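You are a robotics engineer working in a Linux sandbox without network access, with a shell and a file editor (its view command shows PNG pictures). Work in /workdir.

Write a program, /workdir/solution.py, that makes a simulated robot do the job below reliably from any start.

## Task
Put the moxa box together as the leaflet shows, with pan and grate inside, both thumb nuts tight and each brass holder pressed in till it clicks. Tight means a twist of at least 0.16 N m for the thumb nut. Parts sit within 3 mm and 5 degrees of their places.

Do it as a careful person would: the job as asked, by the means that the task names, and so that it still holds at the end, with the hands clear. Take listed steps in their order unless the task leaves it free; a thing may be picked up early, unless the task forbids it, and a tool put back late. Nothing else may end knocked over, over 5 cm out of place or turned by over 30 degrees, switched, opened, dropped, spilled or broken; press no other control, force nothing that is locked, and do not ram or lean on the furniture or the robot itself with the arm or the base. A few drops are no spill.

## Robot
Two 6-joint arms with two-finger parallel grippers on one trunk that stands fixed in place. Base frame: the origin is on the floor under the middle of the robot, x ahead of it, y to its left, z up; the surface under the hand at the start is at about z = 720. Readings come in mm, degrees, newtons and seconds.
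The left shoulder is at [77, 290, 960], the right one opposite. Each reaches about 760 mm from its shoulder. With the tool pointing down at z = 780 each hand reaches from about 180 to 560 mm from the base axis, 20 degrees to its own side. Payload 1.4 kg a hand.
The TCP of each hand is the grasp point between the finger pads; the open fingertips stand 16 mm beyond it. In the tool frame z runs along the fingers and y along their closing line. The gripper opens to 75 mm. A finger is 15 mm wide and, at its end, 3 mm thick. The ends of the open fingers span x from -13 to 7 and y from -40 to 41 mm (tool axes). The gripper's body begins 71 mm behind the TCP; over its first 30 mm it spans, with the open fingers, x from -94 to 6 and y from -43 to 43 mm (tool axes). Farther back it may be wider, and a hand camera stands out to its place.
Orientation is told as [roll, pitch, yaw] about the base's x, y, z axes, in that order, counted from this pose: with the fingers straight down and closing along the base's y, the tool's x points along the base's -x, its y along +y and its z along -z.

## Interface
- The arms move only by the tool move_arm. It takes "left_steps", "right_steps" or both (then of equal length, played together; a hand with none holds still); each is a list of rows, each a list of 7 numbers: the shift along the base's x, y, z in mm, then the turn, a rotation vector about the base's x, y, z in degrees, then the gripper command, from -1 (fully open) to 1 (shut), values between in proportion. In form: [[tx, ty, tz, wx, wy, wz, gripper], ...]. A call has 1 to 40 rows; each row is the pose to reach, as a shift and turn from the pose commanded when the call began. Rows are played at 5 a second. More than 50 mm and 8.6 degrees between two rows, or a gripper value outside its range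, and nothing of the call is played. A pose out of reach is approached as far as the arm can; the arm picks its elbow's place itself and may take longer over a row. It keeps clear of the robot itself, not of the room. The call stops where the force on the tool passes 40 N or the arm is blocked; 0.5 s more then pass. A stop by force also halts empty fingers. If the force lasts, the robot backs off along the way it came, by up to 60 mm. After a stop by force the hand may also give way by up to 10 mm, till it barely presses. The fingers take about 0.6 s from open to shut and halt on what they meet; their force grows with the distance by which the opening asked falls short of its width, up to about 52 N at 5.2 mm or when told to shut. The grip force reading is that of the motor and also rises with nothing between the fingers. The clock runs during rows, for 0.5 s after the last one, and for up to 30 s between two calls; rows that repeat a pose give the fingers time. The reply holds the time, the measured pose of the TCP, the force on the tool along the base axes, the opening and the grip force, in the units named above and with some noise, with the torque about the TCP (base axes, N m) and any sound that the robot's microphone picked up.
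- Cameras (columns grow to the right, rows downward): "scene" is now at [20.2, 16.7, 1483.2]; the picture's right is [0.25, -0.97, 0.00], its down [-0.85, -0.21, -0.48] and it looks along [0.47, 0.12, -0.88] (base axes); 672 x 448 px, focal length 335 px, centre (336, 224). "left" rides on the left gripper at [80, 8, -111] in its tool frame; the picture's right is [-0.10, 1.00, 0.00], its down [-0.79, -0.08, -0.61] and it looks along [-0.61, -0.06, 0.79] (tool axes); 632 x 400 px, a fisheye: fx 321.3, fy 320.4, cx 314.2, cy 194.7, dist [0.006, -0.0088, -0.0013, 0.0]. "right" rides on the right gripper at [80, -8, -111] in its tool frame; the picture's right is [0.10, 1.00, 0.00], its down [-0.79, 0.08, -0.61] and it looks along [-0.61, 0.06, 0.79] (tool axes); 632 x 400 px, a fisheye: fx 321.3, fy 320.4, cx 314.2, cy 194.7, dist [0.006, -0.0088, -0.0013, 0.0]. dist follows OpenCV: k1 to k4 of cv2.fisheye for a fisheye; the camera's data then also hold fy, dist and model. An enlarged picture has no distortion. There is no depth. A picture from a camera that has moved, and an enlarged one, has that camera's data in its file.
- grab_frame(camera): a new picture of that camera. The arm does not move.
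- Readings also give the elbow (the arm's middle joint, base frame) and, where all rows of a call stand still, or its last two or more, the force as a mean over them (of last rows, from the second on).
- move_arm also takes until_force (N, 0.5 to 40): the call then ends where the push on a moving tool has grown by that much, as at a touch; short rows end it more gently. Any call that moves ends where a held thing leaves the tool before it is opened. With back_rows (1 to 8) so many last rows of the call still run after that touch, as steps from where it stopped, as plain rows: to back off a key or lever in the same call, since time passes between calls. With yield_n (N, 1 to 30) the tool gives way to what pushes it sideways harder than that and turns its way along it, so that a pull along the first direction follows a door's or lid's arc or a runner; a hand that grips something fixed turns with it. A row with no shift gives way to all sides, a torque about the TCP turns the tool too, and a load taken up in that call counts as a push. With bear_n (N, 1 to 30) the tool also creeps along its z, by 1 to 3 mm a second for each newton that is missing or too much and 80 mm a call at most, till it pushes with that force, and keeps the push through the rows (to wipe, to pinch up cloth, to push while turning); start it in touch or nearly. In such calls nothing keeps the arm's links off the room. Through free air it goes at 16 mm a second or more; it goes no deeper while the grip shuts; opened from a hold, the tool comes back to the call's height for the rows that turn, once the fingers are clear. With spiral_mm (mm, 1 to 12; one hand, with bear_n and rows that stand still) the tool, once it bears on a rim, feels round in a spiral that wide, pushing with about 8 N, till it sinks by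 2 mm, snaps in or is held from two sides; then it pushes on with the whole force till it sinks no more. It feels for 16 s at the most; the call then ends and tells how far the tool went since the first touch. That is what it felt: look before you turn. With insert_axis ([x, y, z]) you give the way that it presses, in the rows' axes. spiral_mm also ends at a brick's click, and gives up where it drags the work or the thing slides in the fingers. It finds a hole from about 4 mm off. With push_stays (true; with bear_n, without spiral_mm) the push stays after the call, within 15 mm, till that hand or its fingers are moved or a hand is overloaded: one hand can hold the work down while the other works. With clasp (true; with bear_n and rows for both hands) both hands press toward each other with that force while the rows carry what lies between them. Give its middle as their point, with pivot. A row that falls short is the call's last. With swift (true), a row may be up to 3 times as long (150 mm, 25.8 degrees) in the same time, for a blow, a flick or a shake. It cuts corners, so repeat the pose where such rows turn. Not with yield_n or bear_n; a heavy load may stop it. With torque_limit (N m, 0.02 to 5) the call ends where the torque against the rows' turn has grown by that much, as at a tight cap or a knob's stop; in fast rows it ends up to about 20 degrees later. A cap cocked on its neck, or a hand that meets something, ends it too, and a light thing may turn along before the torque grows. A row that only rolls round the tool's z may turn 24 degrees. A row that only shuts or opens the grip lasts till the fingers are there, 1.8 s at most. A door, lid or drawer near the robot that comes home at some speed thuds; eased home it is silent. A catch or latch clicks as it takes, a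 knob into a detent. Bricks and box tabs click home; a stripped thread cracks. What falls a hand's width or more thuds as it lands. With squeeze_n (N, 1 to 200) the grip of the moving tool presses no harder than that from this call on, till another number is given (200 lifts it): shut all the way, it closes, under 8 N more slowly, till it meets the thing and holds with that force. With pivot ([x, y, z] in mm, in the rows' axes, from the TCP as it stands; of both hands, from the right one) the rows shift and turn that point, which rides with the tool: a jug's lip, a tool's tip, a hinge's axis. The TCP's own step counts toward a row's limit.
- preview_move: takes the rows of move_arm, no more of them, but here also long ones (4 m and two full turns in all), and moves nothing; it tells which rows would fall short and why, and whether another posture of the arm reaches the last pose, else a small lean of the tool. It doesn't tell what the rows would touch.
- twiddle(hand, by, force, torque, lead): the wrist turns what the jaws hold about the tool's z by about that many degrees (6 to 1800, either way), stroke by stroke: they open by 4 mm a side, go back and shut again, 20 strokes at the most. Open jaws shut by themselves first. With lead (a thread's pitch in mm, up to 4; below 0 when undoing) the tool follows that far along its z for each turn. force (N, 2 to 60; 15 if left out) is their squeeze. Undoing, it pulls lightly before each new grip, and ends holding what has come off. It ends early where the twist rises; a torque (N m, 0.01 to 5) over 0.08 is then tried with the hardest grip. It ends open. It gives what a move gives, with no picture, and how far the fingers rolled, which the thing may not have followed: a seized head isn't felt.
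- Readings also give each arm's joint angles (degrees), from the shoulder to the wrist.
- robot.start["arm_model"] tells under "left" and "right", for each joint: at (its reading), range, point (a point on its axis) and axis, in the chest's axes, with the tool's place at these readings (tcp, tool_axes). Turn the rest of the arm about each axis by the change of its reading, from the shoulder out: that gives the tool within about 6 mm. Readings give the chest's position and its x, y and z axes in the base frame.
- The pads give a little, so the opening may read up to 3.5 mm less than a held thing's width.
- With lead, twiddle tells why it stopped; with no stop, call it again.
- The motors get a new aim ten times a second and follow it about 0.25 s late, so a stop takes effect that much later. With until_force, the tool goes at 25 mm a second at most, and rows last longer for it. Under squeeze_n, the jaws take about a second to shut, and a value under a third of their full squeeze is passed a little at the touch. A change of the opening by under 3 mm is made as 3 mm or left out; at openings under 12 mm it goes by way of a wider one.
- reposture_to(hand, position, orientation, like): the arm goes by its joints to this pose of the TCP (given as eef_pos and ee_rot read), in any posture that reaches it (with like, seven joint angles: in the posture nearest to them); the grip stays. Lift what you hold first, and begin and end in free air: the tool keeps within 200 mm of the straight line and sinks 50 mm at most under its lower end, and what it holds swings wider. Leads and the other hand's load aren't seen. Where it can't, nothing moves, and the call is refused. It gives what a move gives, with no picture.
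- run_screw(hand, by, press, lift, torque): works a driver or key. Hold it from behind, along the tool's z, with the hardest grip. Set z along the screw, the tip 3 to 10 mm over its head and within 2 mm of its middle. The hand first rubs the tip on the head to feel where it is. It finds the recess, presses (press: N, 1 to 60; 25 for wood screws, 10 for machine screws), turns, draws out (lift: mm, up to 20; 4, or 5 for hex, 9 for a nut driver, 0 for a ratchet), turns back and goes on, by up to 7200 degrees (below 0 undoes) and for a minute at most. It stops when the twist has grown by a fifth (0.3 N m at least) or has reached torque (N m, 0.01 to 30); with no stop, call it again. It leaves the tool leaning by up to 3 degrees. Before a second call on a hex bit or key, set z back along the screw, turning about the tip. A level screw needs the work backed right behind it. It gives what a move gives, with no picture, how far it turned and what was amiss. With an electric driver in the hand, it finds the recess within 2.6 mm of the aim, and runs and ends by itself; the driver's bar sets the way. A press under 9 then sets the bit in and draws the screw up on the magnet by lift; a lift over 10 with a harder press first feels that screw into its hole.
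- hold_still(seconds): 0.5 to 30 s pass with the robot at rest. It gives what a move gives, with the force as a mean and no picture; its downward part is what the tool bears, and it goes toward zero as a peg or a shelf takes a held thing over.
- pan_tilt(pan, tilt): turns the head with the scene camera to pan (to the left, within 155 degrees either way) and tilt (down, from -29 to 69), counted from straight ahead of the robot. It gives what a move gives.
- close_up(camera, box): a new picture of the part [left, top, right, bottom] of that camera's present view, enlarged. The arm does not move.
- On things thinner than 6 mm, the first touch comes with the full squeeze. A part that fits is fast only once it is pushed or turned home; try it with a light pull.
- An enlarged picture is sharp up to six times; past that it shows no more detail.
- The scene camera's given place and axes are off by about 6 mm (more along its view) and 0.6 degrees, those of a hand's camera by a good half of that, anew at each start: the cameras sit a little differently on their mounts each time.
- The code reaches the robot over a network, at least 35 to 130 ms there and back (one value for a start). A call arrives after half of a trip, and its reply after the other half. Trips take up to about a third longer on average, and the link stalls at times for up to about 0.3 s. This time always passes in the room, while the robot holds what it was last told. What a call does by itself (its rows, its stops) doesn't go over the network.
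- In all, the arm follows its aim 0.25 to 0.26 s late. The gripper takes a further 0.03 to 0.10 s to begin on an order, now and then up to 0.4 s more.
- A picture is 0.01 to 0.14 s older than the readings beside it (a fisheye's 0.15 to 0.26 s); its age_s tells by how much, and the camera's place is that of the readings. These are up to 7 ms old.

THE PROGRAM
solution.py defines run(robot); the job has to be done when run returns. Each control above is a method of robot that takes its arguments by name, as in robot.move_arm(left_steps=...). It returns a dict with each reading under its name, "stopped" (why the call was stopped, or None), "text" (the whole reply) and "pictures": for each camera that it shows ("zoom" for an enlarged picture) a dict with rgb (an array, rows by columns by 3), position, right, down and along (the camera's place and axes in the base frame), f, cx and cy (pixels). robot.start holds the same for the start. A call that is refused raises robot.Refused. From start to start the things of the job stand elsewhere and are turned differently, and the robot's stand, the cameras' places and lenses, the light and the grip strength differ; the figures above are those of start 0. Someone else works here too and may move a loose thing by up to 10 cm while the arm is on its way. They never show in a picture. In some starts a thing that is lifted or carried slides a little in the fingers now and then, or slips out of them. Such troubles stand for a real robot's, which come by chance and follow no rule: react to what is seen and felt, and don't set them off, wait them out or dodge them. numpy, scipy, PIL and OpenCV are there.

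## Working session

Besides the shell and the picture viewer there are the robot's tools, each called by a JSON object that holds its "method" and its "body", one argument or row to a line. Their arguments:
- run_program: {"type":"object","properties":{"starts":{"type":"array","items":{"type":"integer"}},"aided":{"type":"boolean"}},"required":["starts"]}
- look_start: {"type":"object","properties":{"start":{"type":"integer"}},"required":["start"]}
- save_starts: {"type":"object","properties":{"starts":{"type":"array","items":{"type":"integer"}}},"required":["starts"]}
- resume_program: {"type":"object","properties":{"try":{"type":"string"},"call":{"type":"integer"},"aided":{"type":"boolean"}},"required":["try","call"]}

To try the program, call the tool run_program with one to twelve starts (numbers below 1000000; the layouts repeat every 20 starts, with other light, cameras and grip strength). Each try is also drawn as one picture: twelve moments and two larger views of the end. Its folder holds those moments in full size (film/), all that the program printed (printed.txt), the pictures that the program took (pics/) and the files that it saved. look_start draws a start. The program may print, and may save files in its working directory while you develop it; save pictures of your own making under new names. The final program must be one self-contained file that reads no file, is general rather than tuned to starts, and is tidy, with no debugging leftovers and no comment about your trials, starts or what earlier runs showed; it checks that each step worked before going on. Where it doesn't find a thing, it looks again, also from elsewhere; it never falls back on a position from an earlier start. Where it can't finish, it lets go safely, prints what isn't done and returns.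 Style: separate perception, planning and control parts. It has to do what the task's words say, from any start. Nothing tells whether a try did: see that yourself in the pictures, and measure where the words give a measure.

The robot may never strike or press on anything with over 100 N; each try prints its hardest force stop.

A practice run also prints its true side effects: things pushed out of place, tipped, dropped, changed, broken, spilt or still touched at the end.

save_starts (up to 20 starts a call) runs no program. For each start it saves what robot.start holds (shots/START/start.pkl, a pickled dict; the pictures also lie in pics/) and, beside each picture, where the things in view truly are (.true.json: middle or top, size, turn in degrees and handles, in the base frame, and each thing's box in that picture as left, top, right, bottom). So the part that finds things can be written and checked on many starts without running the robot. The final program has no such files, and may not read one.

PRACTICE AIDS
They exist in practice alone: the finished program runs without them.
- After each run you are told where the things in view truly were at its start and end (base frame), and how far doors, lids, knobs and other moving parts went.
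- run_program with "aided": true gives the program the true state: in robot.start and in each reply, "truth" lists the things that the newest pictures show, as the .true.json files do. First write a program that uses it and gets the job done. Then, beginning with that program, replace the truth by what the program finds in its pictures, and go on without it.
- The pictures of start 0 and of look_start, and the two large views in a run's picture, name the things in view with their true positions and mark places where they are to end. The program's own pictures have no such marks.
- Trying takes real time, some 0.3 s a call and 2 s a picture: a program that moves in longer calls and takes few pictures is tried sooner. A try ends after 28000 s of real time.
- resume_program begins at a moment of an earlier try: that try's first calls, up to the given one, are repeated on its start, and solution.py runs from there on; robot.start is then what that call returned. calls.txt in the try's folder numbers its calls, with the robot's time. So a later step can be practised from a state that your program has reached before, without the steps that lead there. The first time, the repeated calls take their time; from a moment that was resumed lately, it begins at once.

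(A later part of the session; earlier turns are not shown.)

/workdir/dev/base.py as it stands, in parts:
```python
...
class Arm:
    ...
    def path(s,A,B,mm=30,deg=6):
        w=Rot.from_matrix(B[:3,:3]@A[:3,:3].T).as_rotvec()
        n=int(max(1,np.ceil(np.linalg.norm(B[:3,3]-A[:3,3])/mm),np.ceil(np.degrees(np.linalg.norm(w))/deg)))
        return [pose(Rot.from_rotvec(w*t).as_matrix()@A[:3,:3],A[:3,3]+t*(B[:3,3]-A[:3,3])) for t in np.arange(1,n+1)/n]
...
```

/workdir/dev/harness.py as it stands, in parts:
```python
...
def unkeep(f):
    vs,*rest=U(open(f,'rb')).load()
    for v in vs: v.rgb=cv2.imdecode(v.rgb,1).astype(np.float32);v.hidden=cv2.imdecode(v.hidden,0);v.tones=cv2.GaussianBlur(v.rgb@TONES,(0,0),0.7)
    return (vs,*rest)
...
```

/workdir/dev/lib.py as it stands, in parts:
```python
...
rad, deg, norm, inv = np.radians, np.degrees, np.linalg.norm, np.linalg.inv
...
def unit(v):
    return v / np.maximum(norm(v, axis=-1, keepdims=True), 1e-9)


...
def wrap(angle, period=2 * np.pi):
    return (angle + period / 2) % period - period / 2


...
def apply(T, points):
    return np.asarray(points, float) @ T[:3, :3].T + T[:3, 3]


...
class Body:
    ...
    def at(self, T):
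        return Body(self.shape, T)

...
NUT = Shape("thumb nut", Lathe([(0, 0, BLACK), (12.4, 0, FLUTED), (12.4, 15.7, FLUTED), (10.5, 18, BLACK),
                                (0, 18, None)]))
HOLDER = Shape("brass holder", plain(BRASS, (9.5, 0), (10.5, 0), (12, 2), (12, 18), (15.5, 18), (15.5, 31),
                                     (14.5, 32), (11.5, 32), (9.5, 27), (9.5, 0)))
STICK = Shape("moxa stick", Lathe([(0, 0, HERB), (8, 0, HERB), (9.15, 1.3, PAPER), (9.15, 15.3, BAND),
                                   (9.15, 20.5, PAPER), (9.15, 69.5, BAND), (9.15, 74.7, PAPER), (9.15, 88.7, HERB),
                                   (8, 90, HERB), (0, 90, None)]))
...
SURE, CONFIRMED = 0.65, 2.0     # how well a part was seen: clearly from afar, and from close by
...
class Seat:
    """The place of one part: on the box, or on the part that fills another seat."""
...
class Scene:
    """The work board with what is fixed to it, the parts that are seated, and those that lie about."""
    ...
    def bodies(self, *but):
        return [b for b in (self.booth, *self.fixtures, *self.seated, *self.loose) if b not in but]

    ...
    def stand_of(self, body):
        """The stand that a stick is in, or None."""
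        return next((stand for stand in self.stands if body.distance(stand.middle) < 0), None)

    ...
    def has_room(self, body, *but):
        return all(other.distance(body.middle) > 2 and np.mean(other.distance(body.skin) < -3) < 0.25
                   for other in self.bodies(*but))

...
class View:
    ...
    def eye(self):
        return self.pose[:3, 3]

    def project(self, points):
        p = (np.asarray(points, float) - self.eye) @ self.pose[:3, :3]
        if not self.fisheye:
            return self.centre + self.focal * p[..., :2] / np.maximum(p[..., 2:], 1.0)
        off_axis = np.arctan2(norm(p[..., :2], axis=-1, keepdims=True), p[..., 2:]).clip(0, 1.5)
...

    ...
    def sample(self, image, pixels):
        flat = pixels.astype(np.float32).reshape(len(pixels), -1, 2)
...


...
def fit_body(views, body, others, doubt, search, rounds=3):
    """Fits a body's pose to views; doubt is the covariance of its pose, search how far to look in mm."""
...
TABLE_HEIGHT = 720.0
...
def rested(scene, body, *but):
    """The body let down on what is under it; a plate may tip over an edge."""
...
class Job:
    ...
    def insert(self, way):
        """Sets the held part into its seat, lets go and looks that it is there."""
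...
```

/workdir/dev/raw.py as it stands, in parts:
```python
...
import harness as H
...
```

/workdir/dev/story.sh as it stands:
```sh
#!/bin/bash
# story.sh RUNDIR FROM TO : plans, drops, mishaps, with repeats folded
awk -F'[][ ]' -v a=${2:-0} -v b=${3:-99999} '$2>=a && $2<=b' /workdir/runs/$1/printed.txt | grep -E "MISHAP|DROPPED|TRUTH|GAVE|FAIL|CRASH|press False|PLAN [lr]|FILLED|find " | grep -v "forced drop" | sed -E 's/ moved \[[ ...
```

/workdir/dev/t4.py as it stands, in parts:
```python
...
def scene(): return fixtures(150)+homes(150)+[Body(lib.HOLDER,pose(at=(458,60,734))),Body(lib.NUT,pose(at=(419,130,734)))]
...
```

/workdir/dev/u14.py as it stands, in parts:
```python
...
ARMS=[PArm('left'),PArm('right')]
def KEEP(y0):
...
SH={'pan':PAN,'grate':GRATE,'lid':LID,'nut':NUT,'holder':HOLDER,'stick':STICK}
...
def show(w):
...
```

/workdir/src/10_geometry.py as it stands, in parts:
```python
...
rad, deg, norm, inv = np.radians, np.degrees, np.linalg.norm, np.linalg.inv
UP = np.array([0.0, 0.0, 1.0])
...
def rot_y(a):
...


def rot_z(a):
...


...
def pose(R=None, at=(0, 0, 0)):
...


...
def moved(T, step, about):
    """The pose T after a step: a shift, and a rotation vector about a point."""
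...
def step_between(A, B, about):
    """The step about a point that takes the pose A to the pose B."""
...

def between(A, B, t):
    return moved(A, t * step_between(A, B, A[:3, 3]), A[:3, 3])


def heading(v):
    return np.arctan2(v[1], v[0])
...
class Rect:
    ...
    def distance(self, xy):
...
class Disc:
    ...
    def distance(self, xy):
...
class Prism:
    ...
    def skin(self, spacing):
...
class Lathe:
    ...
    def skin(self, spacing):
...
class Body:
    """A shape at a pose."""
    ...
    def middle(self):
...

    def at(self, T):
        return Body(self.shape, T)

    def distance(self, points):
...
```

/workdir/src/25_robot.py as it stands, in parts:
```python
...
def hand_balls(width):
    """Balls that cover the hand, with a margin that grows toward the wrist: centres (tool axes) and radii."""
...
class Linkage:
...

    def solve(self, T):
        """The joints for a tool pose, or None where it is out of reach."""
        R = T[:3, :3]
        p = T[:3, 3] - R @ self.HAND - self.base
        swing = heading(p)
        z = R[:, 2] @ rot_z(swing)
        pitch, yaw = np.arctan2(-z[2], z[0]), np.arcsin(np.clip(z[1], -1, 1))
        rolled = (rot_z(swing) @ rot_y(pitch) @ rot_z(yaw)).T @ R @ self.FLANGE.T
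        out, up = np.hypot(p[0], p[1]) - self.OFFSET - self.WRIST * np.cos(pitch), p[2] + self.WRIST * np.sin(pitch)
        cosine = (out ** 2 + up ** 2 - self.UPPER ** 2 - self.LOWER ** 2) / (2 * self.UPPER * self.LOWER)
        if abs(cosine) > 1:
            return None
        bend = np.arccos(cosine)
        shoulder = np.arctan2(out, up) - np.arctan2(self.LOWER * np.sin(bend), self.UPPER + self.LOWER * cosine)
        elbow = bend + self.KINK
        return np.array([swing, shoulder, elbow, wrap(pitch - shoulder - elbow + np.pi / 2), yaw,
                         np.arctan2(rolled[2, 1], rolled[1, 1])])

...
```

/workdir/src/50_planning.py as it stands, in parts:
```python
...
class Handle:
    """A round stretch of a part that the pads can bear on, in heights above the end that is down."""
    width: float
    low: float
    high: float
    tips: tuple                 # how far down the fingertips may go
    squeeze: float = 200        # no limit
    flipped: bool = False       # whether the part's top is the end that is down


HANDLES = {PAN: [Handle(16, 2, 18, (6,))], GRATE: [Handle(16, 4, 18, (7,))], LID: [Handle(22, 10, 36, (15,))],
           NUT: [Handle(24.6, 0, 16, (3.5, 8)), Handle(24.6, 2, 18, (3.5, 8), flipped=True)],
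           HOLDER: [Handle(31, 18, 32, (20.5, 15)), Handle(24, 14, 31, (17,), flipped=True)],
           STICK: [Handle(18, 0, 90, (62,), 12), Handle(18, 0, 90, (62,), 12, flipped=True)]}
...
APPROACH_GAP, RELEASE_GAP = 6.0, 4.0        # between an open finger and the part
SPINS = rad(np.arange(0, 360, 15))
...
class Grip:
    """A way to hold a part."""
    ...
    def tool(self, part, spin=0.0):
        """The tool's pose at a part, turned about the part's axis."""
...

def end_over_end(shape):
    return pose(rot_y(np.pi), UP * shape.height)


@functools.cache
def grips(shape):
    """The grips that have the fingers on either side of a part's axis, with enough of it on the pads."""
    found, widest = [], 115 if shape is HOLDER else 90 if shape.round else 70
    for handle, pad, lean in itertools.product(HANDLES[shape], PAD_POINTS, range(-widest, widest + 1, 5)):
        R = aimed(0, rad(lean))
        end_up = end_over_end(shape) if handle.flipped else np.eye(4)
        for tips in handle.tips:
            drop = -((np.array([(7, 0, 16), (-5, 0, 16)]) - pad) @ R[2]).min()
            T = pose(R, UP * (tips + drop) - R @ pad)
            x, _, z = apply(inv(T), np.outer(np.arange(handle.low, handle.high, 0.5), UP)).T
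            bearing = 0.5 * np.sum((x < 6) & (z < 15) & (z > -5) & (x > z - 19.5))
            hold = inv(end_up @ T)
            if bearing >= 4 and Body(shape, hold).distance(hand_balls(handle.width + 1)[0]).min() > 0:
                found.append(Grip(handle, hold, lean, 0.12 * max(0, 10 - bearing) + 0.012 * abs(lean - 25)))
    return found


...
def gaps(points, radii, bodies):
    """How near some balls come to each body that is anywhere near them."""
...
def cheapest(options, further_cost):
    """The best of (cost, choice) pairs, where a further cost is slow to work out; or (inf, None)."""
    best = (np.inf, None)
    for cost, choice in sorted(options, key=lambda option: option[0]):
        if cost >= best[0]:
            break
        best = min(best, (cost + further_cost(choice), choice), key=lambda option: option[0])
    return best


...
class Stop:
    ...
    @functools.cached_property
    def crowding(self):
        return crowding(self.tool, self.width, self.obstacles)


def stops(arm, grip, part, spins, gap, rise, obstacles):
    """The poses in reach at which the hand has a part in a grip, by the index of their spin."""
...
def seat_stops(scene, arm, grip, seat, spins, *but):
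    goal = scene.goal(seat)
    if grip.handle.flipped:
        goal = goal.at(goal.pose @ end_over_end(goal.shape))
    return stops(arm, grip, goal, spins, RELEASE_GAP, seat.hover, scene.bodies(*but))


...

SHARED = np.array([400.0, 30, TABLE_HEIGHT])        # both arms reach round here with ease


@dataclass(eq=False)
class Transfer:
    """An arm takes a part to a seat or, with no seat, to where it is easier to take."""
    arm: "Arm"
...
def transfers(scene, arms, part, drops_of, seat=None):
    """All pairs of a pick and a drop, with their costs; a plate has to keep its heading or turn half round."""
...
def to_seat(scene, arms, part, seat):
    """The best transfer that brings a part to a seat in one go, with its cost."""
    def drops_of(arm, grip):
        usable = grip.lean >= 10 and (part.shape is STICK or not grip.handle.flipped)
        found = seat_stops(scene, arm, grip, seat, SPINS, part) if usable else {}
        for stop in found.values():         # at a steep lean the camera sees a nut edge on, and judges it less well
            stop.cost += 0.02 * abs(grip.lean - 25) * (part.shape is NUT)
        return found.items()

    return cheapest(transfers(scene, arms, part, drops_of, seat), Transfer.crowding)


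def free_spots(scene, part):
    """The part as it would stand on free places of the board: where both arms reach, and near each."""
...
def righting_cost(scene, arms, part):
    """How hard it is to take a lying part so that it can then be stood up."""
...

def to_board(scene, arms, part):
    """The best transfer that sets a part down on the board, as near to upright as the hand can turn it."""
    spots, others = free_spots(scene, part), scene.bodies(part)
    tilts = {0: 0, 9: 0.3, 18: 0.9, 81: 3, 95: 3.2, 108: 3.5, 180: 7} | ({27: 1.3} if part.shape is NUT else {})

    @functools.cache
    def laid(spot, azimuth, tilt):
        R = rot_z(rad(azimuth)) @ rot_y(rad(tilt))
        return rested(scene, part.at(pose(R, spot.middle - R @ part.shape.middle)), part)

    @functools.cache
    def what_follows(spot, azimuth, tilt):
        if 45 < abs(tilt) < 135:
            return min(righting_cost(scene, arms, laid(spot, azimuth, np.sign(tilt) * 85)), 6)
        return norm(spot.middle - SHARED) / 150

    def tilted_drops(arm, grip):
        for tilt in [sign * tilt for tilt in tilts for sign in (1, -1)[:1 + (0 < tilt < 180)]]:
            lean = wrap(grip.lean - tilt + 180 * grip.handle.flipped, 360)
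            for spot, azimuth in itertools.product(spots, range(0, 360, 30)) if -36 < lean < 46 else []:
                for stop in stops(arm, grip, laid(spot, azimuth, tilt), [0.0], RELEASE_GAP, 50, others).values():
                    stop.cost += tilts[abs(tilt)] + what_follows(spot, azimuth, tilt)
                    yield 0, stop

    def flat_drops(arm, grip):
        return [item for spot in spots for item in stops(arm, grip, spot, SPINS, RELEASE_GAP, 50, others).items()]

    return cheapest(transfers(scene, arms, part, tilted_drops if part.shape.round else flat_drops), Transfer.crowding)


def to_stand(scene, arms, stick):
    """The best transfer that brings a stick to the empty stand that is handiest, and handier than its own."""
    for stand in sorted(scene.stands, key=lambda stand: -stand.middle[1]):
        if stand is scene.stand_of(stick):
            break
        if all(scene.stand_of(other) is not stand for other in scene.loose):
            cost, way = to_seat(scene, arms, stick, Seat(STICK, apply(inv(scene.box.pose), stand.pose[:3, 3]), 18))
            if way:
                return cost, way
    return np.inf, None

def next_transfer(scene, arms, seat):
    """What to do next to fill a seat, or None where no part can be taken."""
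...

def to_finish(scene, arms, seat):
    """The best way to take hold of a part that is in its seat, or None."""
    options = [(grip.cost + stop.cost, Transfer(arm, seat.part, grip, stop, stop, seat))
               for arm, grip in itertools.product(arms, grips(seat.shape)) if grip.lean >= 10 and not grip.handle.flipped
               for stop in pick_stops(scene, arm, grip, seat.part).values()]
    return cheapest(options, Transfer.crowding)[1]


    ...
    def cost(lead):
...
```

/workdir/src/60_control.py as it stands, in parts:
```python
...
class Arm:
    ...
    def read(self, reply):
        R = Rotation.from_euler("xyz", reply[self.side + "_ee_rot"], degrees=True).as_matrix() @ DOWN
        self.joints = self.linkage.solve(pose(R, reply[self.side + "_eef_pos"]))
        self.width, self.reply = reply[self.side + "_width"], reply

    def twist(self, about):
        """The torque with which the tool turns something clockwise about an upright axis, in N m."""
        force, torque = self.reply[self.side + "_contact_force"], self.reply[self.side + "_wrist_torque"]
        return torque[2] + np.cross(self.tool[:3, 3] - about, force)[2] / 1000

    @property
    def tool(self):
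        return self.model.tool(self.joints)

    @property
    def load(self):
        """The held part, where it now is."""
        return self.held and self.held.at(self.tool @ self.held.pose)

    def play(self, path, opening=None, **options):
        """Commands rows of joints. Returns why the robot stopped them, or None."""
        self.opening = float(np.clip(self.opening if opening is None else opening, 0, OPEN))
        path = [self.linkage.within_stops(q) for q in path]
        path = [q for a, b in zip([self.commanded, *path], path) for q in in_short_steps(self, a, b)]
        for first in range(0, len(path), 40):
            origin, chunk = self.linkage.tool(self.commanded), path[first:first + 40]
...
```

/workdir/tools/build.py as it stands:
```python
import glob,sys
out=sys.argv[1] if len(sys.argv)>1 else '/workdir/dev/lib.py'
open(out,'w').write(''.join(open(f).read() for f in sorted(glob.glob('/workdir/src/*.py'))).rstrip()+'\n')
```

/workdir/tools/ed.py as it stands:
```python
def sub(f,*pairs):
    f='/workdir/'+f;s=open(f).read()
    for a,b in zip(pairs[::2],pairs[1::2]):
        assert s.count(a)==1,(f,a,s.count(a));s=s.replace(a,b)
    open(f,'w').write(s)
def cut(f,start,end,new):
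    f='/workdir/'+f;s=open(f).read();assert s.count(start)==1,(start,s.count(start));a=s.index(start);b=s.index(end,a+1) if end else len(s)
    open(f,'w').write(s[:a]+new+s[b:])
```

```bash
cd /workdir && python3 dev/raw.py v/m.png 4 45 runs/029_start15/fits/0078*find* runs/029_start15/fits/0101*find* runs/029_start15/fits/0168*find* runs/029_start15/fits/0288*find* runs/029_start5/fits/0103*find* runs/029_start5/fits/0130*find* runs/029_start5/fits/0220*find* runs/029_start7/fits/0101*find* ; ls v/m.png; grep -h "find thumb" runs/027*/printed.txt runs/029*/printed.txt | grep -v "tilt [0-9]\.[0-9]/0" | cut -c1-170 | head -30
```

```text
v/m.png
[289 t572] find thumb nut OK m0.92 n77 moved [-0.  0.  0.] [-0.  -0.1 -0.1] err[-1.5  0.8  1.6] tilt 86.8/87 yaw -248.7/-75.0
[315 t609] find thumb nut OK m0.96 n72 moved [0.  0.  0.1] [0.2 0.  0.1] err[0.1 0.8 1.2] tilt 89.9/90 yaw -247.5/0.0
[101 t117] find thumb nut OK m0.82 n86 moved [ 0.  -0.5  0.3] [-0.6 -0.  -0. ] err[-1.5 -1.   2. ] tilt 1.9/180 yaw -90.6/117.0
[168 t228] find thumb nut OK m0.65 n82 moved [-0.3 -0.5  0.6] [-0.5  0.5  0. ] err[-1.5 -1.7  2.8] tilt 1.5/180 yaw -90.6/112.0
[288 t432] find thumb nut OK m0.75 n92 moved [ 0.5 -3.1  2. ] [-2.8  0.3 -0. ] err[-1.3 -3.7  2.9] tilt 2.5/180 yaw -90.6/113.0
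[375 t558] find thumb nut OK m0.06 n80 moved [ 2.8 -1.8 -0.7] [-6.2 17.1 13.9] err[-205.5 -330.2  -33.8] tilt 57.1/180 yaw -242.4/24.0
[130 t151] find thumb nut OK m0.77 n77 moved [-0.  0.  0.] [-0.  0. -0.] err[-1.2 -2.5  0.3] tilt 1.8/180 yaw -90.1/19.0
[220 t308] find thumb nut OK m0.74 n87 moved [-0.  0. -0.] [-0.1 -0.2  0. ] err[-1.8  2.4 -0.2] tilt 2.1/180 yaw -90.1/19.0
```

View /workdir/v/m.png

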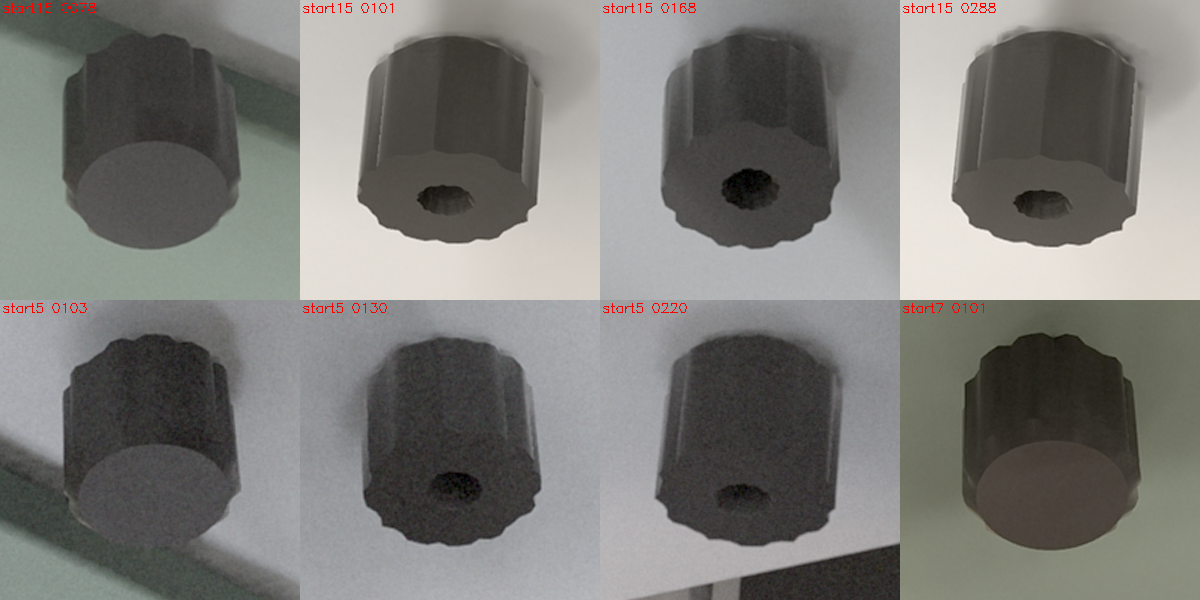

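```bash
cd /workdir && cat > dev/u20.py <<'E'
import sys,glob; sys.path.insert(0,'/workdir/dev')
import harness as H
from util import *
def ratio(view,nut):
    facing=unit(view.eye-nut.middle)@nut.axis
    grid=np.stack(np.meshgrid(*[np.arange(-7,7.1,0.5)]*2),-1)
    pts=np.concatenate([grid,np.full((*grid.shape[:2],1),18.*(facing>0))],-1)
    b=view.sample(view.tones,view.project(apply(nut.pose,pts)))[...,0]
    b=cv2.GaussianBlur(b,(0,0),2)
    r=norm(grid,axis=-1)
    return facing,b[r<4].min()/np.median(b[(r>4.5)&(r<7)]),np.median(b)
for f in sorted(glob.glob('/workdir/runs/02[5-9]*/fits/*find*')):
    try: views,body,others,args,tr=H.unkeep(f)
    except Exception as e: continue
    if body.shape is not NUT: continue
    fit=fit_body(views,body,others,*args)
    print(f[14:],'m%.2f tilt%.0f'%(fit.match,deg(body.at(fit.pose).tilt)),tr and tr[1],'facing %.2f ratio %.2f level %.0f'%ratio(views[0],body.at(fit.pose)))
E
python3 dev/u20.py
```

```text
025_start0/fits/0134_13_find.pkl m0.79 tilt0 0 facing 0.69 ratio 0.91 level 18
025_start0/fits/0233_18_find.pkl m0.77 tilt83 87 facing 0.68 ratio 0.96 level 13
025_start0/fits/0259_21_find.pkl m0.97 tilt86 87 facing -0.12 ratio 0.59 level 34
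025_start1/fits/0133_13_find.pkl m0.82 tilt0 0 facing 0.37 ratio 0.96 level 39
025_start1/fits/0148_14_find.pkl m0.55 tilt0 0 facing 0.71 ratio 0.97 level 23
025_start1/fits/0251_20_find.pkl m0.77 tilt1 0 facing 0.72 ratio 0.91 level 16
025_start2/fits/0164_13_find.pkl m0.87 tilt0 0 facing 0.71 ratio 0.91 level 27
025_start2/fits/0287_18_find.pkl m0.83 tilt41 40 facing 0.54 ratio 0.98 level 12
025_start2/fits/0317_21_find.pkl m0.80 tilt0 0 facing 0.72 ratio 0.96 level 22
026_start111/fits/0120_13_find.pkl m0.00 tilt0 0 facing 0.70 ratio 0.89 level 43
026_start111/fits/0133_14_find.pkl m0.86 tilt0 0 facing 0.37 ratio 0.98 level 25
026_start111/fits/0286_34_find.pkl m0.92 tilt90 90 facing 0.42 ratio 0.96 level 13
026_start111/fits/0310_37_find.pkl m0.95 tilt87 87 facing -0.15 ratio 0.63 level 22
026_start132/fits/0144_13_find.pkl m0.84 tilt0 0 facing 0.71 ratio 0.97 level 22
026_start132/fits/0168_14_find.pkl m0.91 tilt0 0 facing 0.40 ratio 0.98 level 34
026_start132/fits/0289_26_find.pkl m0.83 tilt1 0 facing 0.71 ratio 0.94 level 23
026_start157/fits/0130_13_find.pkl m0.65 tilt1 0 facing 0.80 ratio 0.94 level 21
026_start157/fits/0155_16_find.pkl m0.88 tilt0 0 facing 0.41 ratio 0.97 level 31
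026_start157/fits/0265_49_find.pkl m0.93 tilt0 0 facing 0.40 ratio 0.96 level 23
026_start157/fits/0451_77_find.pkl m0.92 tilt87 87 facing 0.42 ratio 0.97 level 21
026_start157/fits/0477_80_find.pkl m0.97 tilt86 87 facing -0.05 ratio 0.87 level 31
026_start157/fits/0509_83_find.pkl m0.89 tilt87 87 facing -0.12 ratio 0.55 level 30
026_start178/fits/0121_13_find.pkl m0.82 tilt0 0 facing 0.66 ratio 0.98 level 25
026_start178/fits/0221_18_find.pkl m0.85 tilt0 0 facing 0.69 ratio 0.96 level 21
026_start33/fits/0128_15_find.pkl m0.74 tilt0 0 facing 0.41 ratio 0.99 level 31
026_start33/fits/0140_16_find.pkl m0.75 tilt0 0 facing 0.72 ratio 0.98 level 23
026_start33/fits/0242_22_find.pkl m0.81 tilt0 0 facing 0.71 ratio 0.89 level 16
026_start43/fits/0143_17_find.pkl m0.89 tilt0 0 facing 0.54 ratio 0.98 level 25
026_start43/fits/0246_22_find.pkl m0.80 tilt0 0 facing 0.72 ratio 0.95 level 20
026_start66/fits/0132_13_find.pkl m0.90 tilt0 0 facing 0.39 ratio 0.97 level 36
026_start66/fits/0155_14_find.pkl m0.87 tilt0 0 facing 0.65 ratio 0.88 level 29
026_start66/fits/0261_22_find.pkl m0.86 tilt1 0 facing 0.70 ratio 0.96 level 33
026_start90/fits/0139_17_find.pkl m0.88 tilt0 0 facing 0.45 ratio 0.95 level 33
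026_start90/fits/0247_24_find.pkl m0.80 tilt1 0 facing 0.70 ratio 0.93 level 21
027_start24/fits/0136_13_find.pkl m0.86 tilt0 0 facing 0.63 ratio 0.97 level 26
027_start24/fits/0249_18_find.pkl m0.79 tilt1 0 facing 0.72 ratio 0.94 level 18
027_start25/fits/0136_13_find.pkl m0.70 tilt0 0 facing 0.70 ratio 0.96 level 26
027_start27/fits/0141_13_find.pkl m0.78 tilt1 0 facing 0.73 ratio 0.92 level 18
027_start27/fits/0246_18_find.pkl m0.78 tilt1 0 facing 0.72 ratio 0.94 level 16
027_start28/fits/0137_13_find.pkl m0.82 tilt1 0 facing 0.70 ratio 0.93 level 24
027_start28/fits/0241_18_find.pkl m0.79 tilt1 0 facing 0.68 ratio 0.95 level 22
027_start29/fits/0120_13_find.pkl m0.80 tilt1 0 facing 0.72 ratio 0.90 level 21
027_start29/fits/0214_18_find.pkl m0.78 tilt1 0 facing 0.70 ratio 0.92 level 20
027_start34/fits/0133_13_find.pkl m0.83 tilt1 0 facing 0.71 ratio 0.96 level 22
027_start34/fits/0240_18_find.pkl m0.82 tilt0 0 facing 0.69 ratio 0.95 level 18
027_start34/fits/0259_19_find.pkl m0.81 tilt1 0 facing 0.71 ratio 0.98 level 20
027_start35/fits/0125_13_find.pkl m0.74 tilt0 0 facing 0.70 ratio 0.95 level 25
027_start35/fits/0234_19_find.pkl m0.80 tilt0 0 facing 0.70 ratio 0.94 level 17
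027_start36/fits/0136_13_find.pkl m0.76 tilt1 0 facing 0.73 ratio 0.96 level 15
027_start36/fits/0244_22_find.pkl m0.84 tilt1 0 facing 0.70 ratio 0.91 level 20
027_start37/fits/0145_14_find.pkl m0.66 tilt1 0 facing 0.80 ratio 0.98 level 24
027_start37/fits/0171_17_find.pkl m0.84 tilt0 0 facing 0.64 ratio 0.93 level 25
027_start37/fits/0289_22_find.pkl m0.92 tilt87 87 facing 0.42 ratio 0.97 level 23
027_start37/fits/0315_25_find.pkl m0.96 tilt90 90 facing 0.02 ratio 0.83 level 20
027_start39/fits/0122_13_find.pkl m0.83 tilt0 0 facing 0.65 ratio 0.86 level 24
027_start39/fits/0225_18_find.pkl m0.78 tilt1 0 facing 0.71 ratio 0.92 level 17
029_start15/fits/0078_5_find.pkl m0.73 tilt0 0 facing 0.71 ratio 0.95 level 23
029_start15/fits/0101_6_find.pkl m0.82 tilt2 180 facing 0.50 ratio 0.25 level 22
029_start15/fits/0168_21_find.pkl m0.65 tilt1 180 facing 0.69 ratio 0.07 level 16
029_start15/fits/0288_54_find.pkl m0.75 tilt2 180 facing 0.46 ratio 0.26 level 24
029_start15/fits/0331_59_find.pkl m0.81 tilt1 0 facing 0.71 ratio 0.93 level 16
029_start15/fits/0375_60_find.pkl m0.06 tilt57 180 facing 0.05 ratio 1.00 level 96
029_start5/fits/0103_6_find.pkl m0.68 tilt1 0 facing 0.69 ratio 0.96 level 21
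029_start5/fits/0130_7_find.pkl m0.77 tilt2 180 facing 0.67 ratio 0.24 level 10
029_start5/fits/0220_30_find.pkl m0.74 tilt2 180 facing 0.53 ratio 0.35 level 12
029_start7/fits/0101_6_find.pkl m0.83 tilt1 0 facing 0.72 ratio 0.98 level 17
029_start7/fits/0127_7_find.pkl m0.79 tilt1 0 facing 0.68 ratio 0.88 level 15
029_start7/fits/0158_11_find.pkl m0.79 tilt1 0 facing 0.71 ratio 0.94 level 15
029_start7/fits/0203_12_find.pkl m0.22 tilt4 0 facing 0.56 ratio 0.70 level 43
029_start7/fits/0240_13_find.pkl m0.67 tilt3 0 facing 0.70 ratio 0.65 level 19
029_start9/fits/0086_5_find.pkl m0.00 tilt0 0 facing 0.68 ratio 0.97 level 57
029_start9/fits/0105_6_find.pkl m0.77 tilt0 0 facing 0.69 ratio 0.87 level 19
029_start9/fits/0132_7_find.pkl m0.76 tilt1 0 facing 0.69 ratio 0.87 level 19
029_start9/fits/0163_11_find.pkl m0.80 tilt1 0 facing 0.70 ratio 0.94 level 15
029_start9/fits/0190_12_find.pkl m0.78 tilt1 0 facing 0.69 ratio 0.93 level 17
```

```bash
cd /workdir && cat dev/u14.py dev/u16.py dev/util.py; W=200 bash dev/story.sh 029_start9 703 880; grep -E "survey" runs/029_start9/printed.txt | tail -4 | cut -c1-250
```

```text
from fake import *
class PArm:
    def __init__(s,side): s.side=side;s.linkage=Linkage(side);s.model=Calibration(s.linkage,np.eye(4));s.held=None;s.setbacks=[]
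ARMS=[PArm('left'),PArm('right')]
def KEEP(y0):
    for a,o in zip(ARMS,ARMS[::-1]): o.linkage.keep_off(parking(y0,a.side)[:3,3])
SH={'pan':PAN,'grate':GRATE,'lid':LID,'nut':NUT,'holder':HOLDER,'stick':STICK}
def truth_scene(n,rng):
    th={}
    for c in ('scene','left','right'):
        for t in json.load(open(f'shots/{n}/pics/000_{c}.true.json'))['things']: th[(t['name'],*t['centre'])]=t
    th=list(th.values());y0=[t for t in th if 'board' in t['name']][0]['centre'][1];sc=Scene(pose(at=(488,y0,720)))
    KEEP(y0)
    for t in th:
        s=SH.get(t['name'].split()[-1])
        if not s: continue
        R=rot_z(rad(t['yaw']+90)) if s in PLATES else rot_z(np.pi if s is NUT else rng.uniform(0,6.28))@rot_y(rad(t['tilt']))
        b=Body(s,pose(R,np.array(t['centre'])-R@s.middle));sc.loose[b if s is STICK else rested(sc,b)]=1.
    return sc
def show(w):
    f=lambda T:f"az{deg(heading(-T[:3,0]+T[:3,2]*T[2,0]*0)):.0f} ln{deg(angle_between(T[:3,2],-UP))*np.sign(-T[2,0]):.0f}"
    return f"{w.arm.side[0]} {w.part.shape.name[-6:]} {w.part.middle[:2].round()} t{deg(w.part.tilt):.0f} g{w.grip.cost:.1f} pick {f(w.pick.tool)} c{w.pick.cost:.1f}+{w.pick.crowding:.1f} -> {'seat' if w.seat else 'board'} {f(w.drop.tool)} c{w.drop.cost:.1f}+{w.drop.crowding:.1f} bend{deg(w.arm.model.rough_joints(w.drop.tool)[2]-Linkage.KINK):.0f}"
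if __name__=='__main__':
  arms=ARMS
  for n in sys.argv[1:]:
    sc=truth_scene(n,np.random.default_rng(int(n)));print('start',n,sc.pose[1,3],len(sc.loose))
    for seat in sc.seats:
        for k in range(5):
            t=time.time();w=next_transfer(sc,arms,seat)
            if not w: print('  NONE',seat.shape.name);break
            print(f'  {time.time()-t:.1f}s',show(w));sc.loose.pop(w.part)
            if w.seat is seat: break
            b=w.part.at(w.drop.tool@w.grip.hold)
            if not w.seat and b.shape.round:
                R=rot_z(heading(b.axis))@rot_y(0 if b.tilt<.6 else rad(81) if b.tilt<2.2 else np.pi);b=rested(sc,b.at(pose(R,b.middle-R@b.shape.middle)))
            sc.loose[b]=1.
        seat.part=sc.goal(seat)
from u14 import *
arms=ARMS
def pickable(sc,p):
    opts=[(g.cost+s.cost,s) for a in arms for g in grips(p.shape) for s in pick_stops(sc,a,g,p).values()]
    return cheapest(opts,lambda s:s.crowding)[0]
rng=np.random.default_rng(0)
for shape,tilt in ((NUT,90),(HOLDER,81),(STICK,90)):
  for where in ('edge','box','any'):
    res=[]
    while len(res)<16:
        y0=rng.choice([50,150,200]);sc=Scene(pose(at=(488,y0,720)));KEEP(y0);yaw=rng.uniform(0,6.28)
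        if where!='any' and rng.random()<.7: yaw=np.pi/2*rng.choice([-1,1])+rng.normal()*.25
        R=rot_z(yaw)@rot_y(rad(tilt));y=y0+rng.uniform(-200,200)
        b=Body(shape,pose(R,-R@shape.middle))
        if where=='edge': at=(328-b.skin[:,0].max()-.5,y,760)
        elif where=='box': at=(568-74.5-b.skin[:,0].max()-.5,y0+rng.uniform(-70,70),760)
        else: at=(rng.uniform(260,640),y0+rng.uniform(-400,300),760)
        b=rested(sc,b.at(shifted(b.pose,at)))
        if not sc.has_room(b) or b.middle[2]>755 or min(o.distance(b.skin).min() for o in sc.fixtures)<-1: continue
        sc.loose[b]=1;c=pickable(sc,b);res.append(c)
        if c==np.inf: print('   no',shape.name,where,y0,b.middle.round(),round(deg(wrap(yaw))))
    print(shape.name,where,np.round(res,1),flush=True)
import sys,json,pickle,time; sys.path.insert(0,'/workdir/dev')
import lib
from lib import *
np.set_printoptions(precision=2,suppress=True,linewidth=170)
def draw(view,bodies,others=(),k=2,crop=None,name=None,spacing=5):
    e=Edges(view,3,*expected_edges(view,bodies,list(others),spacing))
    im=cv2.resize(view.rgb.clip(0,255).astype(np.uint8)[:,:,::-1],None,fx=k,fy=k,interpolation=cv2.INTER_CUBIC)
    cs,_=cv2.findContours(cv2.resize(view.hidden,None,fx=k,fy=k,interpolation=cv2.INTER_NEAREST),cv2.RETR_LIST,cv2.CHAIN_APPROX_NONE)
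    cv2.drawContours(im,cs,-1,(255,0,255),1)
    for p,m in zip(e.pixels,e.match(np.zeros(len(e)),max(1,.4*view.scale(bodies[0].middle))) if len(e) else []):
        cv2.circle(im,tuple(np.rint(((p+.5)*k-.5)*16).astype(int)),16,(255,60,0) if m>0.4 else (0,0,255),-1,cv2.LINE_AA,4)
    if crop is not None: im=im[int(crop[1]*k):int(crop[3]*k),int(crop[0]*k):int(crop[2]*k)]
    if name: cv2.imwrite(name,im)
    return im
def tile(ims,cols,name):
    h=max(i.shape[0] for i in ims);w=max(i.shape[1] for i in ims)
    M=np.zeros((h*((len(ims)+cols-1)//cols),w*cols,3),np.uint8)
    for k,i in enumerate(ims): M[k//cols*h:k//cols*h+i.shape[0],k%cols*w:k%cols*w+i.shape[1]]=i
    cv2.imwrite(name,M)
def loadpic(path):
    d=json.load(open(path.replace('.png','.json')));d['rgb']=cv2.imread(path)[:,:,::-1];return d
def fixtures(y0):
    return [Body(lib.BOARD,pose(at=(488,y0,720))),Body(lib.BOX,pose(at=(568,y0,734))),Body(lib.CLEATS,pose(at=(568,y0,734)))]+[Body(lib.STAND,pose(at=(478,y0-205-63*i,734))) for i in range(4)]
def homes(y0):
    return [Body(lib.LID,pose(at=(543,y0+250,734))),Body(lib.PAN,pose(at=(388,y0+190,734))),Body(lib.GRATE,pose(at=(393,y0+350,734)))]+[Body(lib.STICK,pose(at=(478,y0-205-63*i,734))) for i in range(4)]
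def table(y0=0): return Body(lib.BOOTH,pose(at=(488,150,720)))
FING=np.array([(x,t,z) for x,ts,z in [(9,(-2,5),18),(-7,(-2,5),18),(9,(-2,24),-48),(9,(-2,25),-71),(-88,(-2,22),-46),(-88,(-2,22),-71)] for t in ts],float)
def hidehand(v,T,w):
    for s in (-1,1): v.hide(apply(T,(FING+[0,w/2,0])*[1,s,1]))
    v.hide(apply(T,[(x,y,z) for x in (-94,8) for y in (-52,0,52) for z in (-56,-101)]))
    if v.fisheye:
        yy,xx=np.mgrid[:400,:632];v.hidden[np.hypot(xx-314,yy-195)>335]=1
[703 t1074] DROPPED moxa stick 0.57 [561. 4. 968.] None
[718 t1086] PLAN l stick [ 476. -247.] t0 g0.4 pick az-56 ln55 c0.0+0.3 -> seat az30 ln55 c0.2+0.5 bend75
[721 t1095] find moxa stick OK m0.63 n157 err[-0.1 -0.1 0.8] tilt 0.3/0
[739 t1137] FILLED moxa stick
[750 t1137] MISHAP no moxa stick is found where a hand can take it
[805 t1137] GAVE UP moxa stick
[806 t1137] TRUTH [(' stick', [618.0, -4.0, 743.0], 90), (' stick', [600.0, 111.0, 835.0], 0), (' stick', [563.0, 8.0, 779.0], 0), (' stick', [600.0, 190.0, 835.0], 0)]
[817 t1137] MISHAP no moxa stick is found where a hand can take it
[872 t1137] GAVE UP moxa stick
[873 t1137] TRUTH [(' stick', [618.0, -4.0, 743.0], 90), (' stick', [600.0, 111.0, 835.0], 0), (' stick', [563.0, 8.0, 779.0], 0), (' stick', [600.0, 190.0, 835.0], 0)]
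[839 t1137] survey 3 []
[850 t1137] survey 3 []
[861 t1137] survey 3 []
[872 t1137] survey 3 []
```

```bash
cd /workdir && python3 - <<'E'
import sys; sys.path.insert(0,'tools')
from ed import *
sub('src/25_robot.py','''    def solve(self, T):
        """The joints for a tool pose, or None where it is out of reach."""''','''    def solve(self, T, stretch=False):
        """The joints for a tool pose. Where it is out of reach: None, or with stretch the straight arm."""''',
'''        if abs(cosine) > 1:
            return None
        bend = np.arccos(cosine)
        shoulder = np.arctan2(out, up) - np.arctan2(self.LOWER * np.sin(bend), self.UPPER + self.LOWER * cosine)''',
'''        if abs(cosine) > 1 and not stretch:
            return None
        bend = np.arccos(np.clip(cosine, -1, 1))
        shoulder = np.arctan2(out, up) - np.arctan2(np.sin(bend), self.UPPER / self.LOWER + np.cos(bend))''')
sub('src/60_control.py','''self.linkage.solve(pose(R, reply[self.side + "_eef_pos"]))''','''self.linkage.solve(pose(R, reply[self.side + "_eef_pos"]), stretch=True)''')
sub('src/10_geometry.py','''def between(A, B, t):
    return moved(A, t * step_between(A, B, A[:3, 3]), A[:3, 3])


''','','''    def at(self, T):
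        return Body(self.shape, T)
''','''    @property
    def flipped(self):
        """The body turned end over end."""
        return self.at(self.pose @ pose(rot_y(np.pi), UP * self.shape.height))

    def at(self, T):
        return Body(self.shape, T)
''')
sub('src/50_planning.py','''def end_over_end(shape):
    return pose(rot_y(np.pi), UP * shape.height)


''','','''        end_up = end_over_end(shape) if handle.flipped else np.eye(4)
''','','''            hold = inv(end_up @ T)
            if bearing >= 4 and Body(shape, hold).distance(hand_balls(handle.width + 1)[0]).min() > 0:
                found.append(Grip(handle, hold, lean, 0.12 * max(0, 10 - bearing) + 0.012 * abs(lean - 25)))''',
'''            held = handle.turn(Body(shape, inv(T)))
            if bearing >= 4 and held.distance(hand_balls(handle.width + 1)[0]).min() > 0:
                found.append(Grip(handle, held.pose, lean, 0.12 * max(0, 10 - bearing) + 0.012 * abs(lean - 25)))''',
'''    flipped: bool = False       # whether the part's top is the end that is down
''','''    flipped: bool = False       # whether the part's top is the end that is down

    def turn(self, upright):
        """An upright part, turned the way up that this handle is meant for."""
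        return upright.flipped if self.flipped else upright
''','''    goal = scene.goal(seat)
    if grip.handle.flipped:
        goal = goal.at(goal.pose @ end_over_end(goal.shape))
    return stops(arm, grip, goal, spins, RELEASE_GAP, seat.hover, scene.bodies(*but))''','''    return stops(arm, grip, grip.handle.turn(scene.goal(seat)), spins, RELEASE_GAP, seat.hover, scene.bodies(*but))''')
sub('src/65_skills.py','''    goal = scene.goal(seat)
    if arm.grip.handle.flipped:
        goal = goal.at(goal.pose @ end_over_end(goal.shape))
''','''    goal = arm.grip.handle.turn(scene.goal(seat))
''')
E
grep -n "between(" src/*.py | grep -v "step_between\|rot_between\|angle_between"; grep -n end_over_end src/*.py dev/*.py; python3 tools/build.py
cat > dev/u21.py <<'E'
from u14 import *
import multiprocessing as mp
arms=ARMS
def lying(sc,shape,tilt,rng,lo,hi):
    while True:
        R=rot_z(rng.uniform(0,6.28))@rot_y(rad(tilt));at=np.r_[rng.uniform(lo,hi)+[0,sc.pose[1,3]],760]
        b=rested(sc,Body(shape,pose(R,at-R@shape.middle)))
        if sc.has_room(b) and b.skin[:,2].min()<736 and min(o.distance(b.skin).min() for o in sc.fixtures)>-1: return b
def chain(sc,seat,b):
    sc.loose[b]=1.;log=[]
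    for k in range(5):
        w=next_transfer(sc,arms,seat)
        if not w: return False,log
        log.append(show(w));sc.loose.pop(w.part)
        if w.seat is seat: return True,log
        b=w.part.at(w.drop.tool@w.grip.hold)
        if not w.seat and b.shape.round:
            R=rot_z(heading(b.axis))@rot_y(0 if b.tilt<.6 else rad(81 if b.shape is HOLDER else 90) if b.tilt<2.2 else np.pi);b=rested(sc,b.at(pose(R,b.middle-R@b.shape.middle)))
        sc.loose[b]=1.
    return False,log
def one(a):
    name,tilt,seed=a;shape=SH[name];rng=np.random.default_rng(seed)
    y0=rng.choice([50,150,150,150,200]);sc=Scene(pose(at=(488,y0,720)));KEEP(y0)
    idx={'nut':rng.integers(3,5),'holder':rng.integers(5,9),'stick':rng.integers(9,13)}[name]
    for s in sc.seats[:idx]: s.fast=True;s.part=sc.goal(s)
    b=lying(sc,shape,tilt,rng,*(((380,-450),(660,60)) if shape is STICK else ((260,-350),(660,200))))
    t=time.time();ok,log=chain(sc,sc.seats[idx],b)
    return ok,len(log),f"{name} y0 {y0} seat {idx} at {b.middle.round()} rel y {b.middle[1]-y0:.0f} yaw {deg(heading(b.axis)):.0f} {time.time()-t:.0f}s",log
if __name__=='__main__':
    name,tilt,n=sys.argv[1],float(sys.argv[2]),int(sys.argv[3])
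    with mp.Pool() as p: res=p.map(one,[(name,tilt,s) for s in range(n)],1)
    for ok,k,txt,log in res:
        if not ok: print('NO',k,txt);[print('      ',l) for l in log[:2]]
    print(name,tilt,'ok',sum(r[0] for r in res),'of',n,'steps',np.bincount([r[1] for r in res if r[0]]))
E
nproc; cd dev && time OMP_NUM_THREADS=1 python3 u21.py stick 90 60
```

```text
dev/lib.py:1376:def end_over_end(shape):
dev/lib.py:1386:        end_up = end_over_end(shape) if handle.flipped else np.eye(4)
dev/lib.py:1474:        goal = goal.at(goal.pose @ end_over_end(goal.shape))
dev/lib.py:1975:        goal = goal.at(goal.pose @ end_over_end(goal.shape))
2
NO 0 stick y0 200 seat 10 at [385. 165. 743.] rel y -35 yaw 15 2s
NO 0 stick y0 150 seat 12 at [ 646. -141.  743.] rel y -291 yaw 52 1s
NO 0 stick y0 150 seat 12 at [ 460. -272.  743.] rel y -422 yaw -175 1s
NO 0 stick y0 150 seat 10 at [ 569. -132.  743.] rel y -282 yaw -132 1s
NO 0 stick y0 200 seat 12 at [443. -97. 743.] rel y -297 yaw -81 3s
NO 0 stick y0 50 seat 10 at [ 630. -119.  743.] rel y -169 yaw 167 1s
NO 0 stick y0 200 seat 10 at [408. 253. 743.] rel y 53 yaw 26 2s
NO 0 stick y0 150 seat 9 at [563. -66. 743.] rel y -216 yaw 32 2s
NO 0 stick y0 50 seat 11 at [412. -67. 743.] rel y -117 yaw 46 2s
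NO 0 stick y0 150 seat 10 at [ 625. -256.  743.] rel y -406 yaw -155 1s
NO 0 stick y0 200 seat 9 at [ 558. -164.  743.] rel y -364 yaw -163 1s
NO 0 stick y0 200 seat 11 at [447. 152. 743.] rel y -48 yaw 8 1s
NO 0 stick y0 50 seat 10 at [ 546. -272.  743.] rel y -322 yaw 143 1s
NO 0 stick y0 200 seat 11 at [470. 100. 743.] rel y -100 yaw 136 2s
NO 0 stick y0 50 seat 10 at [ 645. -351.  743.] rel y -401 yaw -24 1s
NO 0 stick y0 150 seat 10 at [493.  48. 743.] rel y -102 yaw -38 2s
NO 0 stick y0 50 seat 11 at [ 577. -237.  743.] rel y -287 yaw 25 1s
NO 0 stick y0 150 seat 9 at [614. -47. 743.] rel y -197 yaw 14 1s
NO 0 stick y0 150 seat 12 at [523.   7. 743.] rel y -143 yaw 126 2s
NO 0 stick y0 50 seat 10 at [ 575. -352.  743.] rel y -402 yaw -51 1s
NO 0 stick y0 150 seat 9 at [615.  -1. 743.] rel y -151 yaw 7 1s
NO 0 stick y0 150 seat 10 at [ 651. -217.  743.] rel y -367 yaw 146 1s
NO 0 stick y0 200 seat 11 at [607.  10. 743.] rel y -190 yaw -85 3s
NO 0 stick y0 150 seat 9 at [ 603. -272.  743.] rel y -422 yaw 180 1s
NO 0 stick y0 50 seat 11 at [574. -67. 743.] rel y -117 yaw -175 1s
NO 0 stick y0 50 seat 11 at [411.  55. 743.] rel y 5 yaw -177 2s
NO 0 stick y0 200 seat 11 at [382.  31. 743.] rel y -169 yaw -173 2s
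NO 0 stick y0 150 seat 11 at [ 641. -247.  743.] rel y -397 yaw 119 2s
NO 0 stick y0 150 seat 11 at [ 542. -256.  743.] rel y -406 yaw 29 1s
NO 0 stick y0 200 seat 12 at [444.   1. 743.] rel y -199 yaw 79 3s
NO 0 stick y0 150 seat 9 at [583. -22. 743.] rel y -172 yaw -7 1s
NO 0 stick y0 50 seat 10 at [ 561. -364.  743.] rel y -414 yaw -162 1s
stick 90.0 ok 28 of 60 steps [ 0 27  1]
real	0m35.678s
user	1m9.499s
sys	0m0.090s
```

```bash
cd /workdir && python3 - <<'E'
import sys; sys.path.insert(0,'tools')
from ed import *
f='src/50_planning.py'
sub(f,'''is slow to work out; or (inf, None)."""''','''is slow to work out; or None."""''',
'''        best = min(best, (cost + further_cost(choice), choice), key=lambda option: option[0])
    return best
''','''        best = min(best, (cost + further_cost(choice), choice), key=lambda option: option[0])
    return best[1]
''','''in one go, with its cost."""''','''in one go, or None."""''',
'''    return cheapest(options, Transfer.crowding)[1]''','''    return cheapest(options, Transfer.crowding)''',
'''    def crowding(self):
        return self.pick.crowding if''','''    @property
    def toil(self):
        """How awkward it is to take the part."""
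        return self.pick.cost + self.pick.crowding

    def crowding(self):
        return self.pick.crowding if''')
cut(f,'def to_board(','def to_finish(','''def to_board(scene, arms, part):
    """The best transfer that sets a part down on the board, as near to upright as the hand can turn it."""
    spots, others, tilts = free_spots(scene, part), scene.bodies(part), TILT_COSTS.get(part.shape)

    @functools.cache
    def laid(spot, azimuth, tilt):
        R = rot_z(rad(azimuth)) @ rot_y(rad(tilt))
        return rested(scene, part.at(pose(R, spot.middle - R @ part.shape.middle)), part)

    @functools.cache
    def what_follows(spot, azimuth, tilt):
        if not 45 < abs(tilt) < 135:
            return norm(spot.middle - SHARED) / 150
        lying = laid(spot, azimuth, np.sign(tilt) * (90 if part.shape is STICK else 85))
        clear = gaps(lying.skin, 0, scene.bodies(part, scene.booth, scene.board)).min() > 15
        return min(righting_cost(scene, arms, lying), 6) if clear else np.inf

    def tilted_drops(arm, grip):
        for tilt in [sign * tilt for tilt in tilts for sign in (1, -1)[:1 + (0 < tilt < 180)]]:
            lean = wrap(grip.lean - tilt + 180 * grip.handle.flipped, 360)
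            for spot, azimuth in itertools.product(spots, range(0, 360, 30)) if -36 < lean < 46 else []:
                for stop in stops(arm, grip, laid(spot, azimuth, tilt), [0.0], RELEASE_GAP, 50, others).values():
                    stop.cost += tilts[abs(tilt)] + what_follows(spot, azimuth, tilt)
                    yield 0, stop

    def flat_drops(arm, grip):
        return [item for spot in spots for item in stops(arm, grip, spot, SPINS, RELEASE_GAP, 50, others).items()]

    return cheapest(transfers(scene, arms, part, tilted_drops if tilts else flat_drops), Transfer.crowding)


def to_stand(scene, arms, stick):
    """The best transfer that brings a stick to the empty stand that is handiest, and handier than its own."""
    for stand in sorted(scene.stands, key=lambda stand: -stand.middle[1]):
        if stand is scene.stand_of(stick):
            break
        if all(scene.stand_of(other) is not stand for other in scene.loose):
            way = to_seat(scene, arms, stick, Seat(STICK, apply(inv(scene.box.pose), stand.pose[:3, 3]), 18))
            if way:
                return way
    return None


def toward_seat(scene, arms, part, seat):
    """The transfer that brings a part to a seat or, where that is hard, to a better place; or None."""
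    direct = to_seat(scene, arms, part, seat)
    at_ease = part.shape.round and part.tilt < 0.2 and norm((part.middle - SHARED)[:2]) < 100
    if direct and (at_ease or direct.grip.cost + direct.toil < 3):
        return direct
    detour = to_stand(scene, arms, part) if part.shape is STICK else None
    if not detour and not (direct and part.shape is STICK):
        detour = to_board(scene, arms, part)
    return detour if not direct or detour and detour.toil < direct.toil - 1.5 else direct


def next_transfer(scene, arms, seat):
    """What to do next to fill a seat, or None where no part can be taken."""
    def awkwardness(part):
        return 4 * (scene.loose[part] < SURE) + round(part.tilt / 1.2) + norm(part.middle - arms[0].linkage.base) / 500

    parts = sorted((part for part in scene.loose if part.shape is seat.shape), key=awkwardness)
    return next(filter(None, (toward_seat(scene, arms, part, seat) for part in parts)), None)


''')
sub(f,'''SHARED = np.array([400.0, 30, TABLE_HEIGHT])        # both arms reach round here with ease
''','''SHARED = np.array([400.0, 30, TABLE_HEIGHT])        # both arms reach round here with ease
# The tilts, in degrees, at which a round part may be let go on the board, and what each costs.
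TILT_COSTS = {HOLDER: {0: 0, 9: 0.3, 18: 0.9, 81: 3, 95: 3.2, 108: 3.5, 180: 7},
              NUT: {0: 0, 9: 0.3, 18: 0.9, 27: 1.3, 81: 3, 95: 3.2, 108: 3.5, 180: 7},
              STICK: {0: 1, 90: 0, 180: 1}}
''')
sub('dev/u16.py',"return cheapest(opts,lambda s:s.crowding)[0]","w=cheapest(opts,lambda s:s.crowding);return w.cost+w.crowding if w else np.inf")
E
python3 tools/build.py; cd dev && time OMP_NUM_THREADS=1 python3 u21.py stick 90 60
```

```text
NO 0 stick y0 200 seat 12 at [443. -97. 743.] rel y -297 yaw -81 6s
NO 0 stick y0 150 seat 12 at [523.   7. 743.] rel y -143 yaw 126 5s
NO 0 stick y0 200 seat 11 at [607.  10. 743.] rel y -190 yaw -85 6s
NO 0 stick y0 50 seat 11 at [574. -67. 743.] rel y -117 yaw -175 3s
NO 0 stick y0 150 seat 11 at [ 641. -247.  743.] rel y -397 yaw 119 3s
stick 90.0 ok 55 of 60 steps [ 0 27 28]
real	1m18.645s
user	2m35.069s
sys	0m0.115s
```

```bash
cd /workdir/dev && export OMP_NUM_THREADS=1; (time python3 u21.py nut 90 40; python3 u21.py nut 180 20; python3 u21.py holder 81 40;  python3 u21.py holder 180 20; python3 u21.py stick 0 20) 2>&1 | cut -c1-170
```

```text
NO 0 nut y0 150 seat 3 at [601. 260. 746.] rel y 110 yaw -5 3s
nut 90.0 ok 39 of 40 steps [ 0 22 17]

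real	1m45.910s
user	3m21.084s
sys	0m0.125s
nut 180.0 ok 20 of 20 steps [ 0  0 18  2]
NO 0 holder y0 150 seat 6 at [643. 254. 749.] rel y 104 yaw 153 5s
holder 81.0 ok 39 of 40 steps [ 0 22 17]
NO 0 holder y0 150 seat 6 at [643. 254. 750.] rel y 104 yaw 153 3s
holder 180.0 ok 19 of 20 steps [ 0  0 19]
stick 0.0 ok 20 of 20 steps [ 0 20]
```

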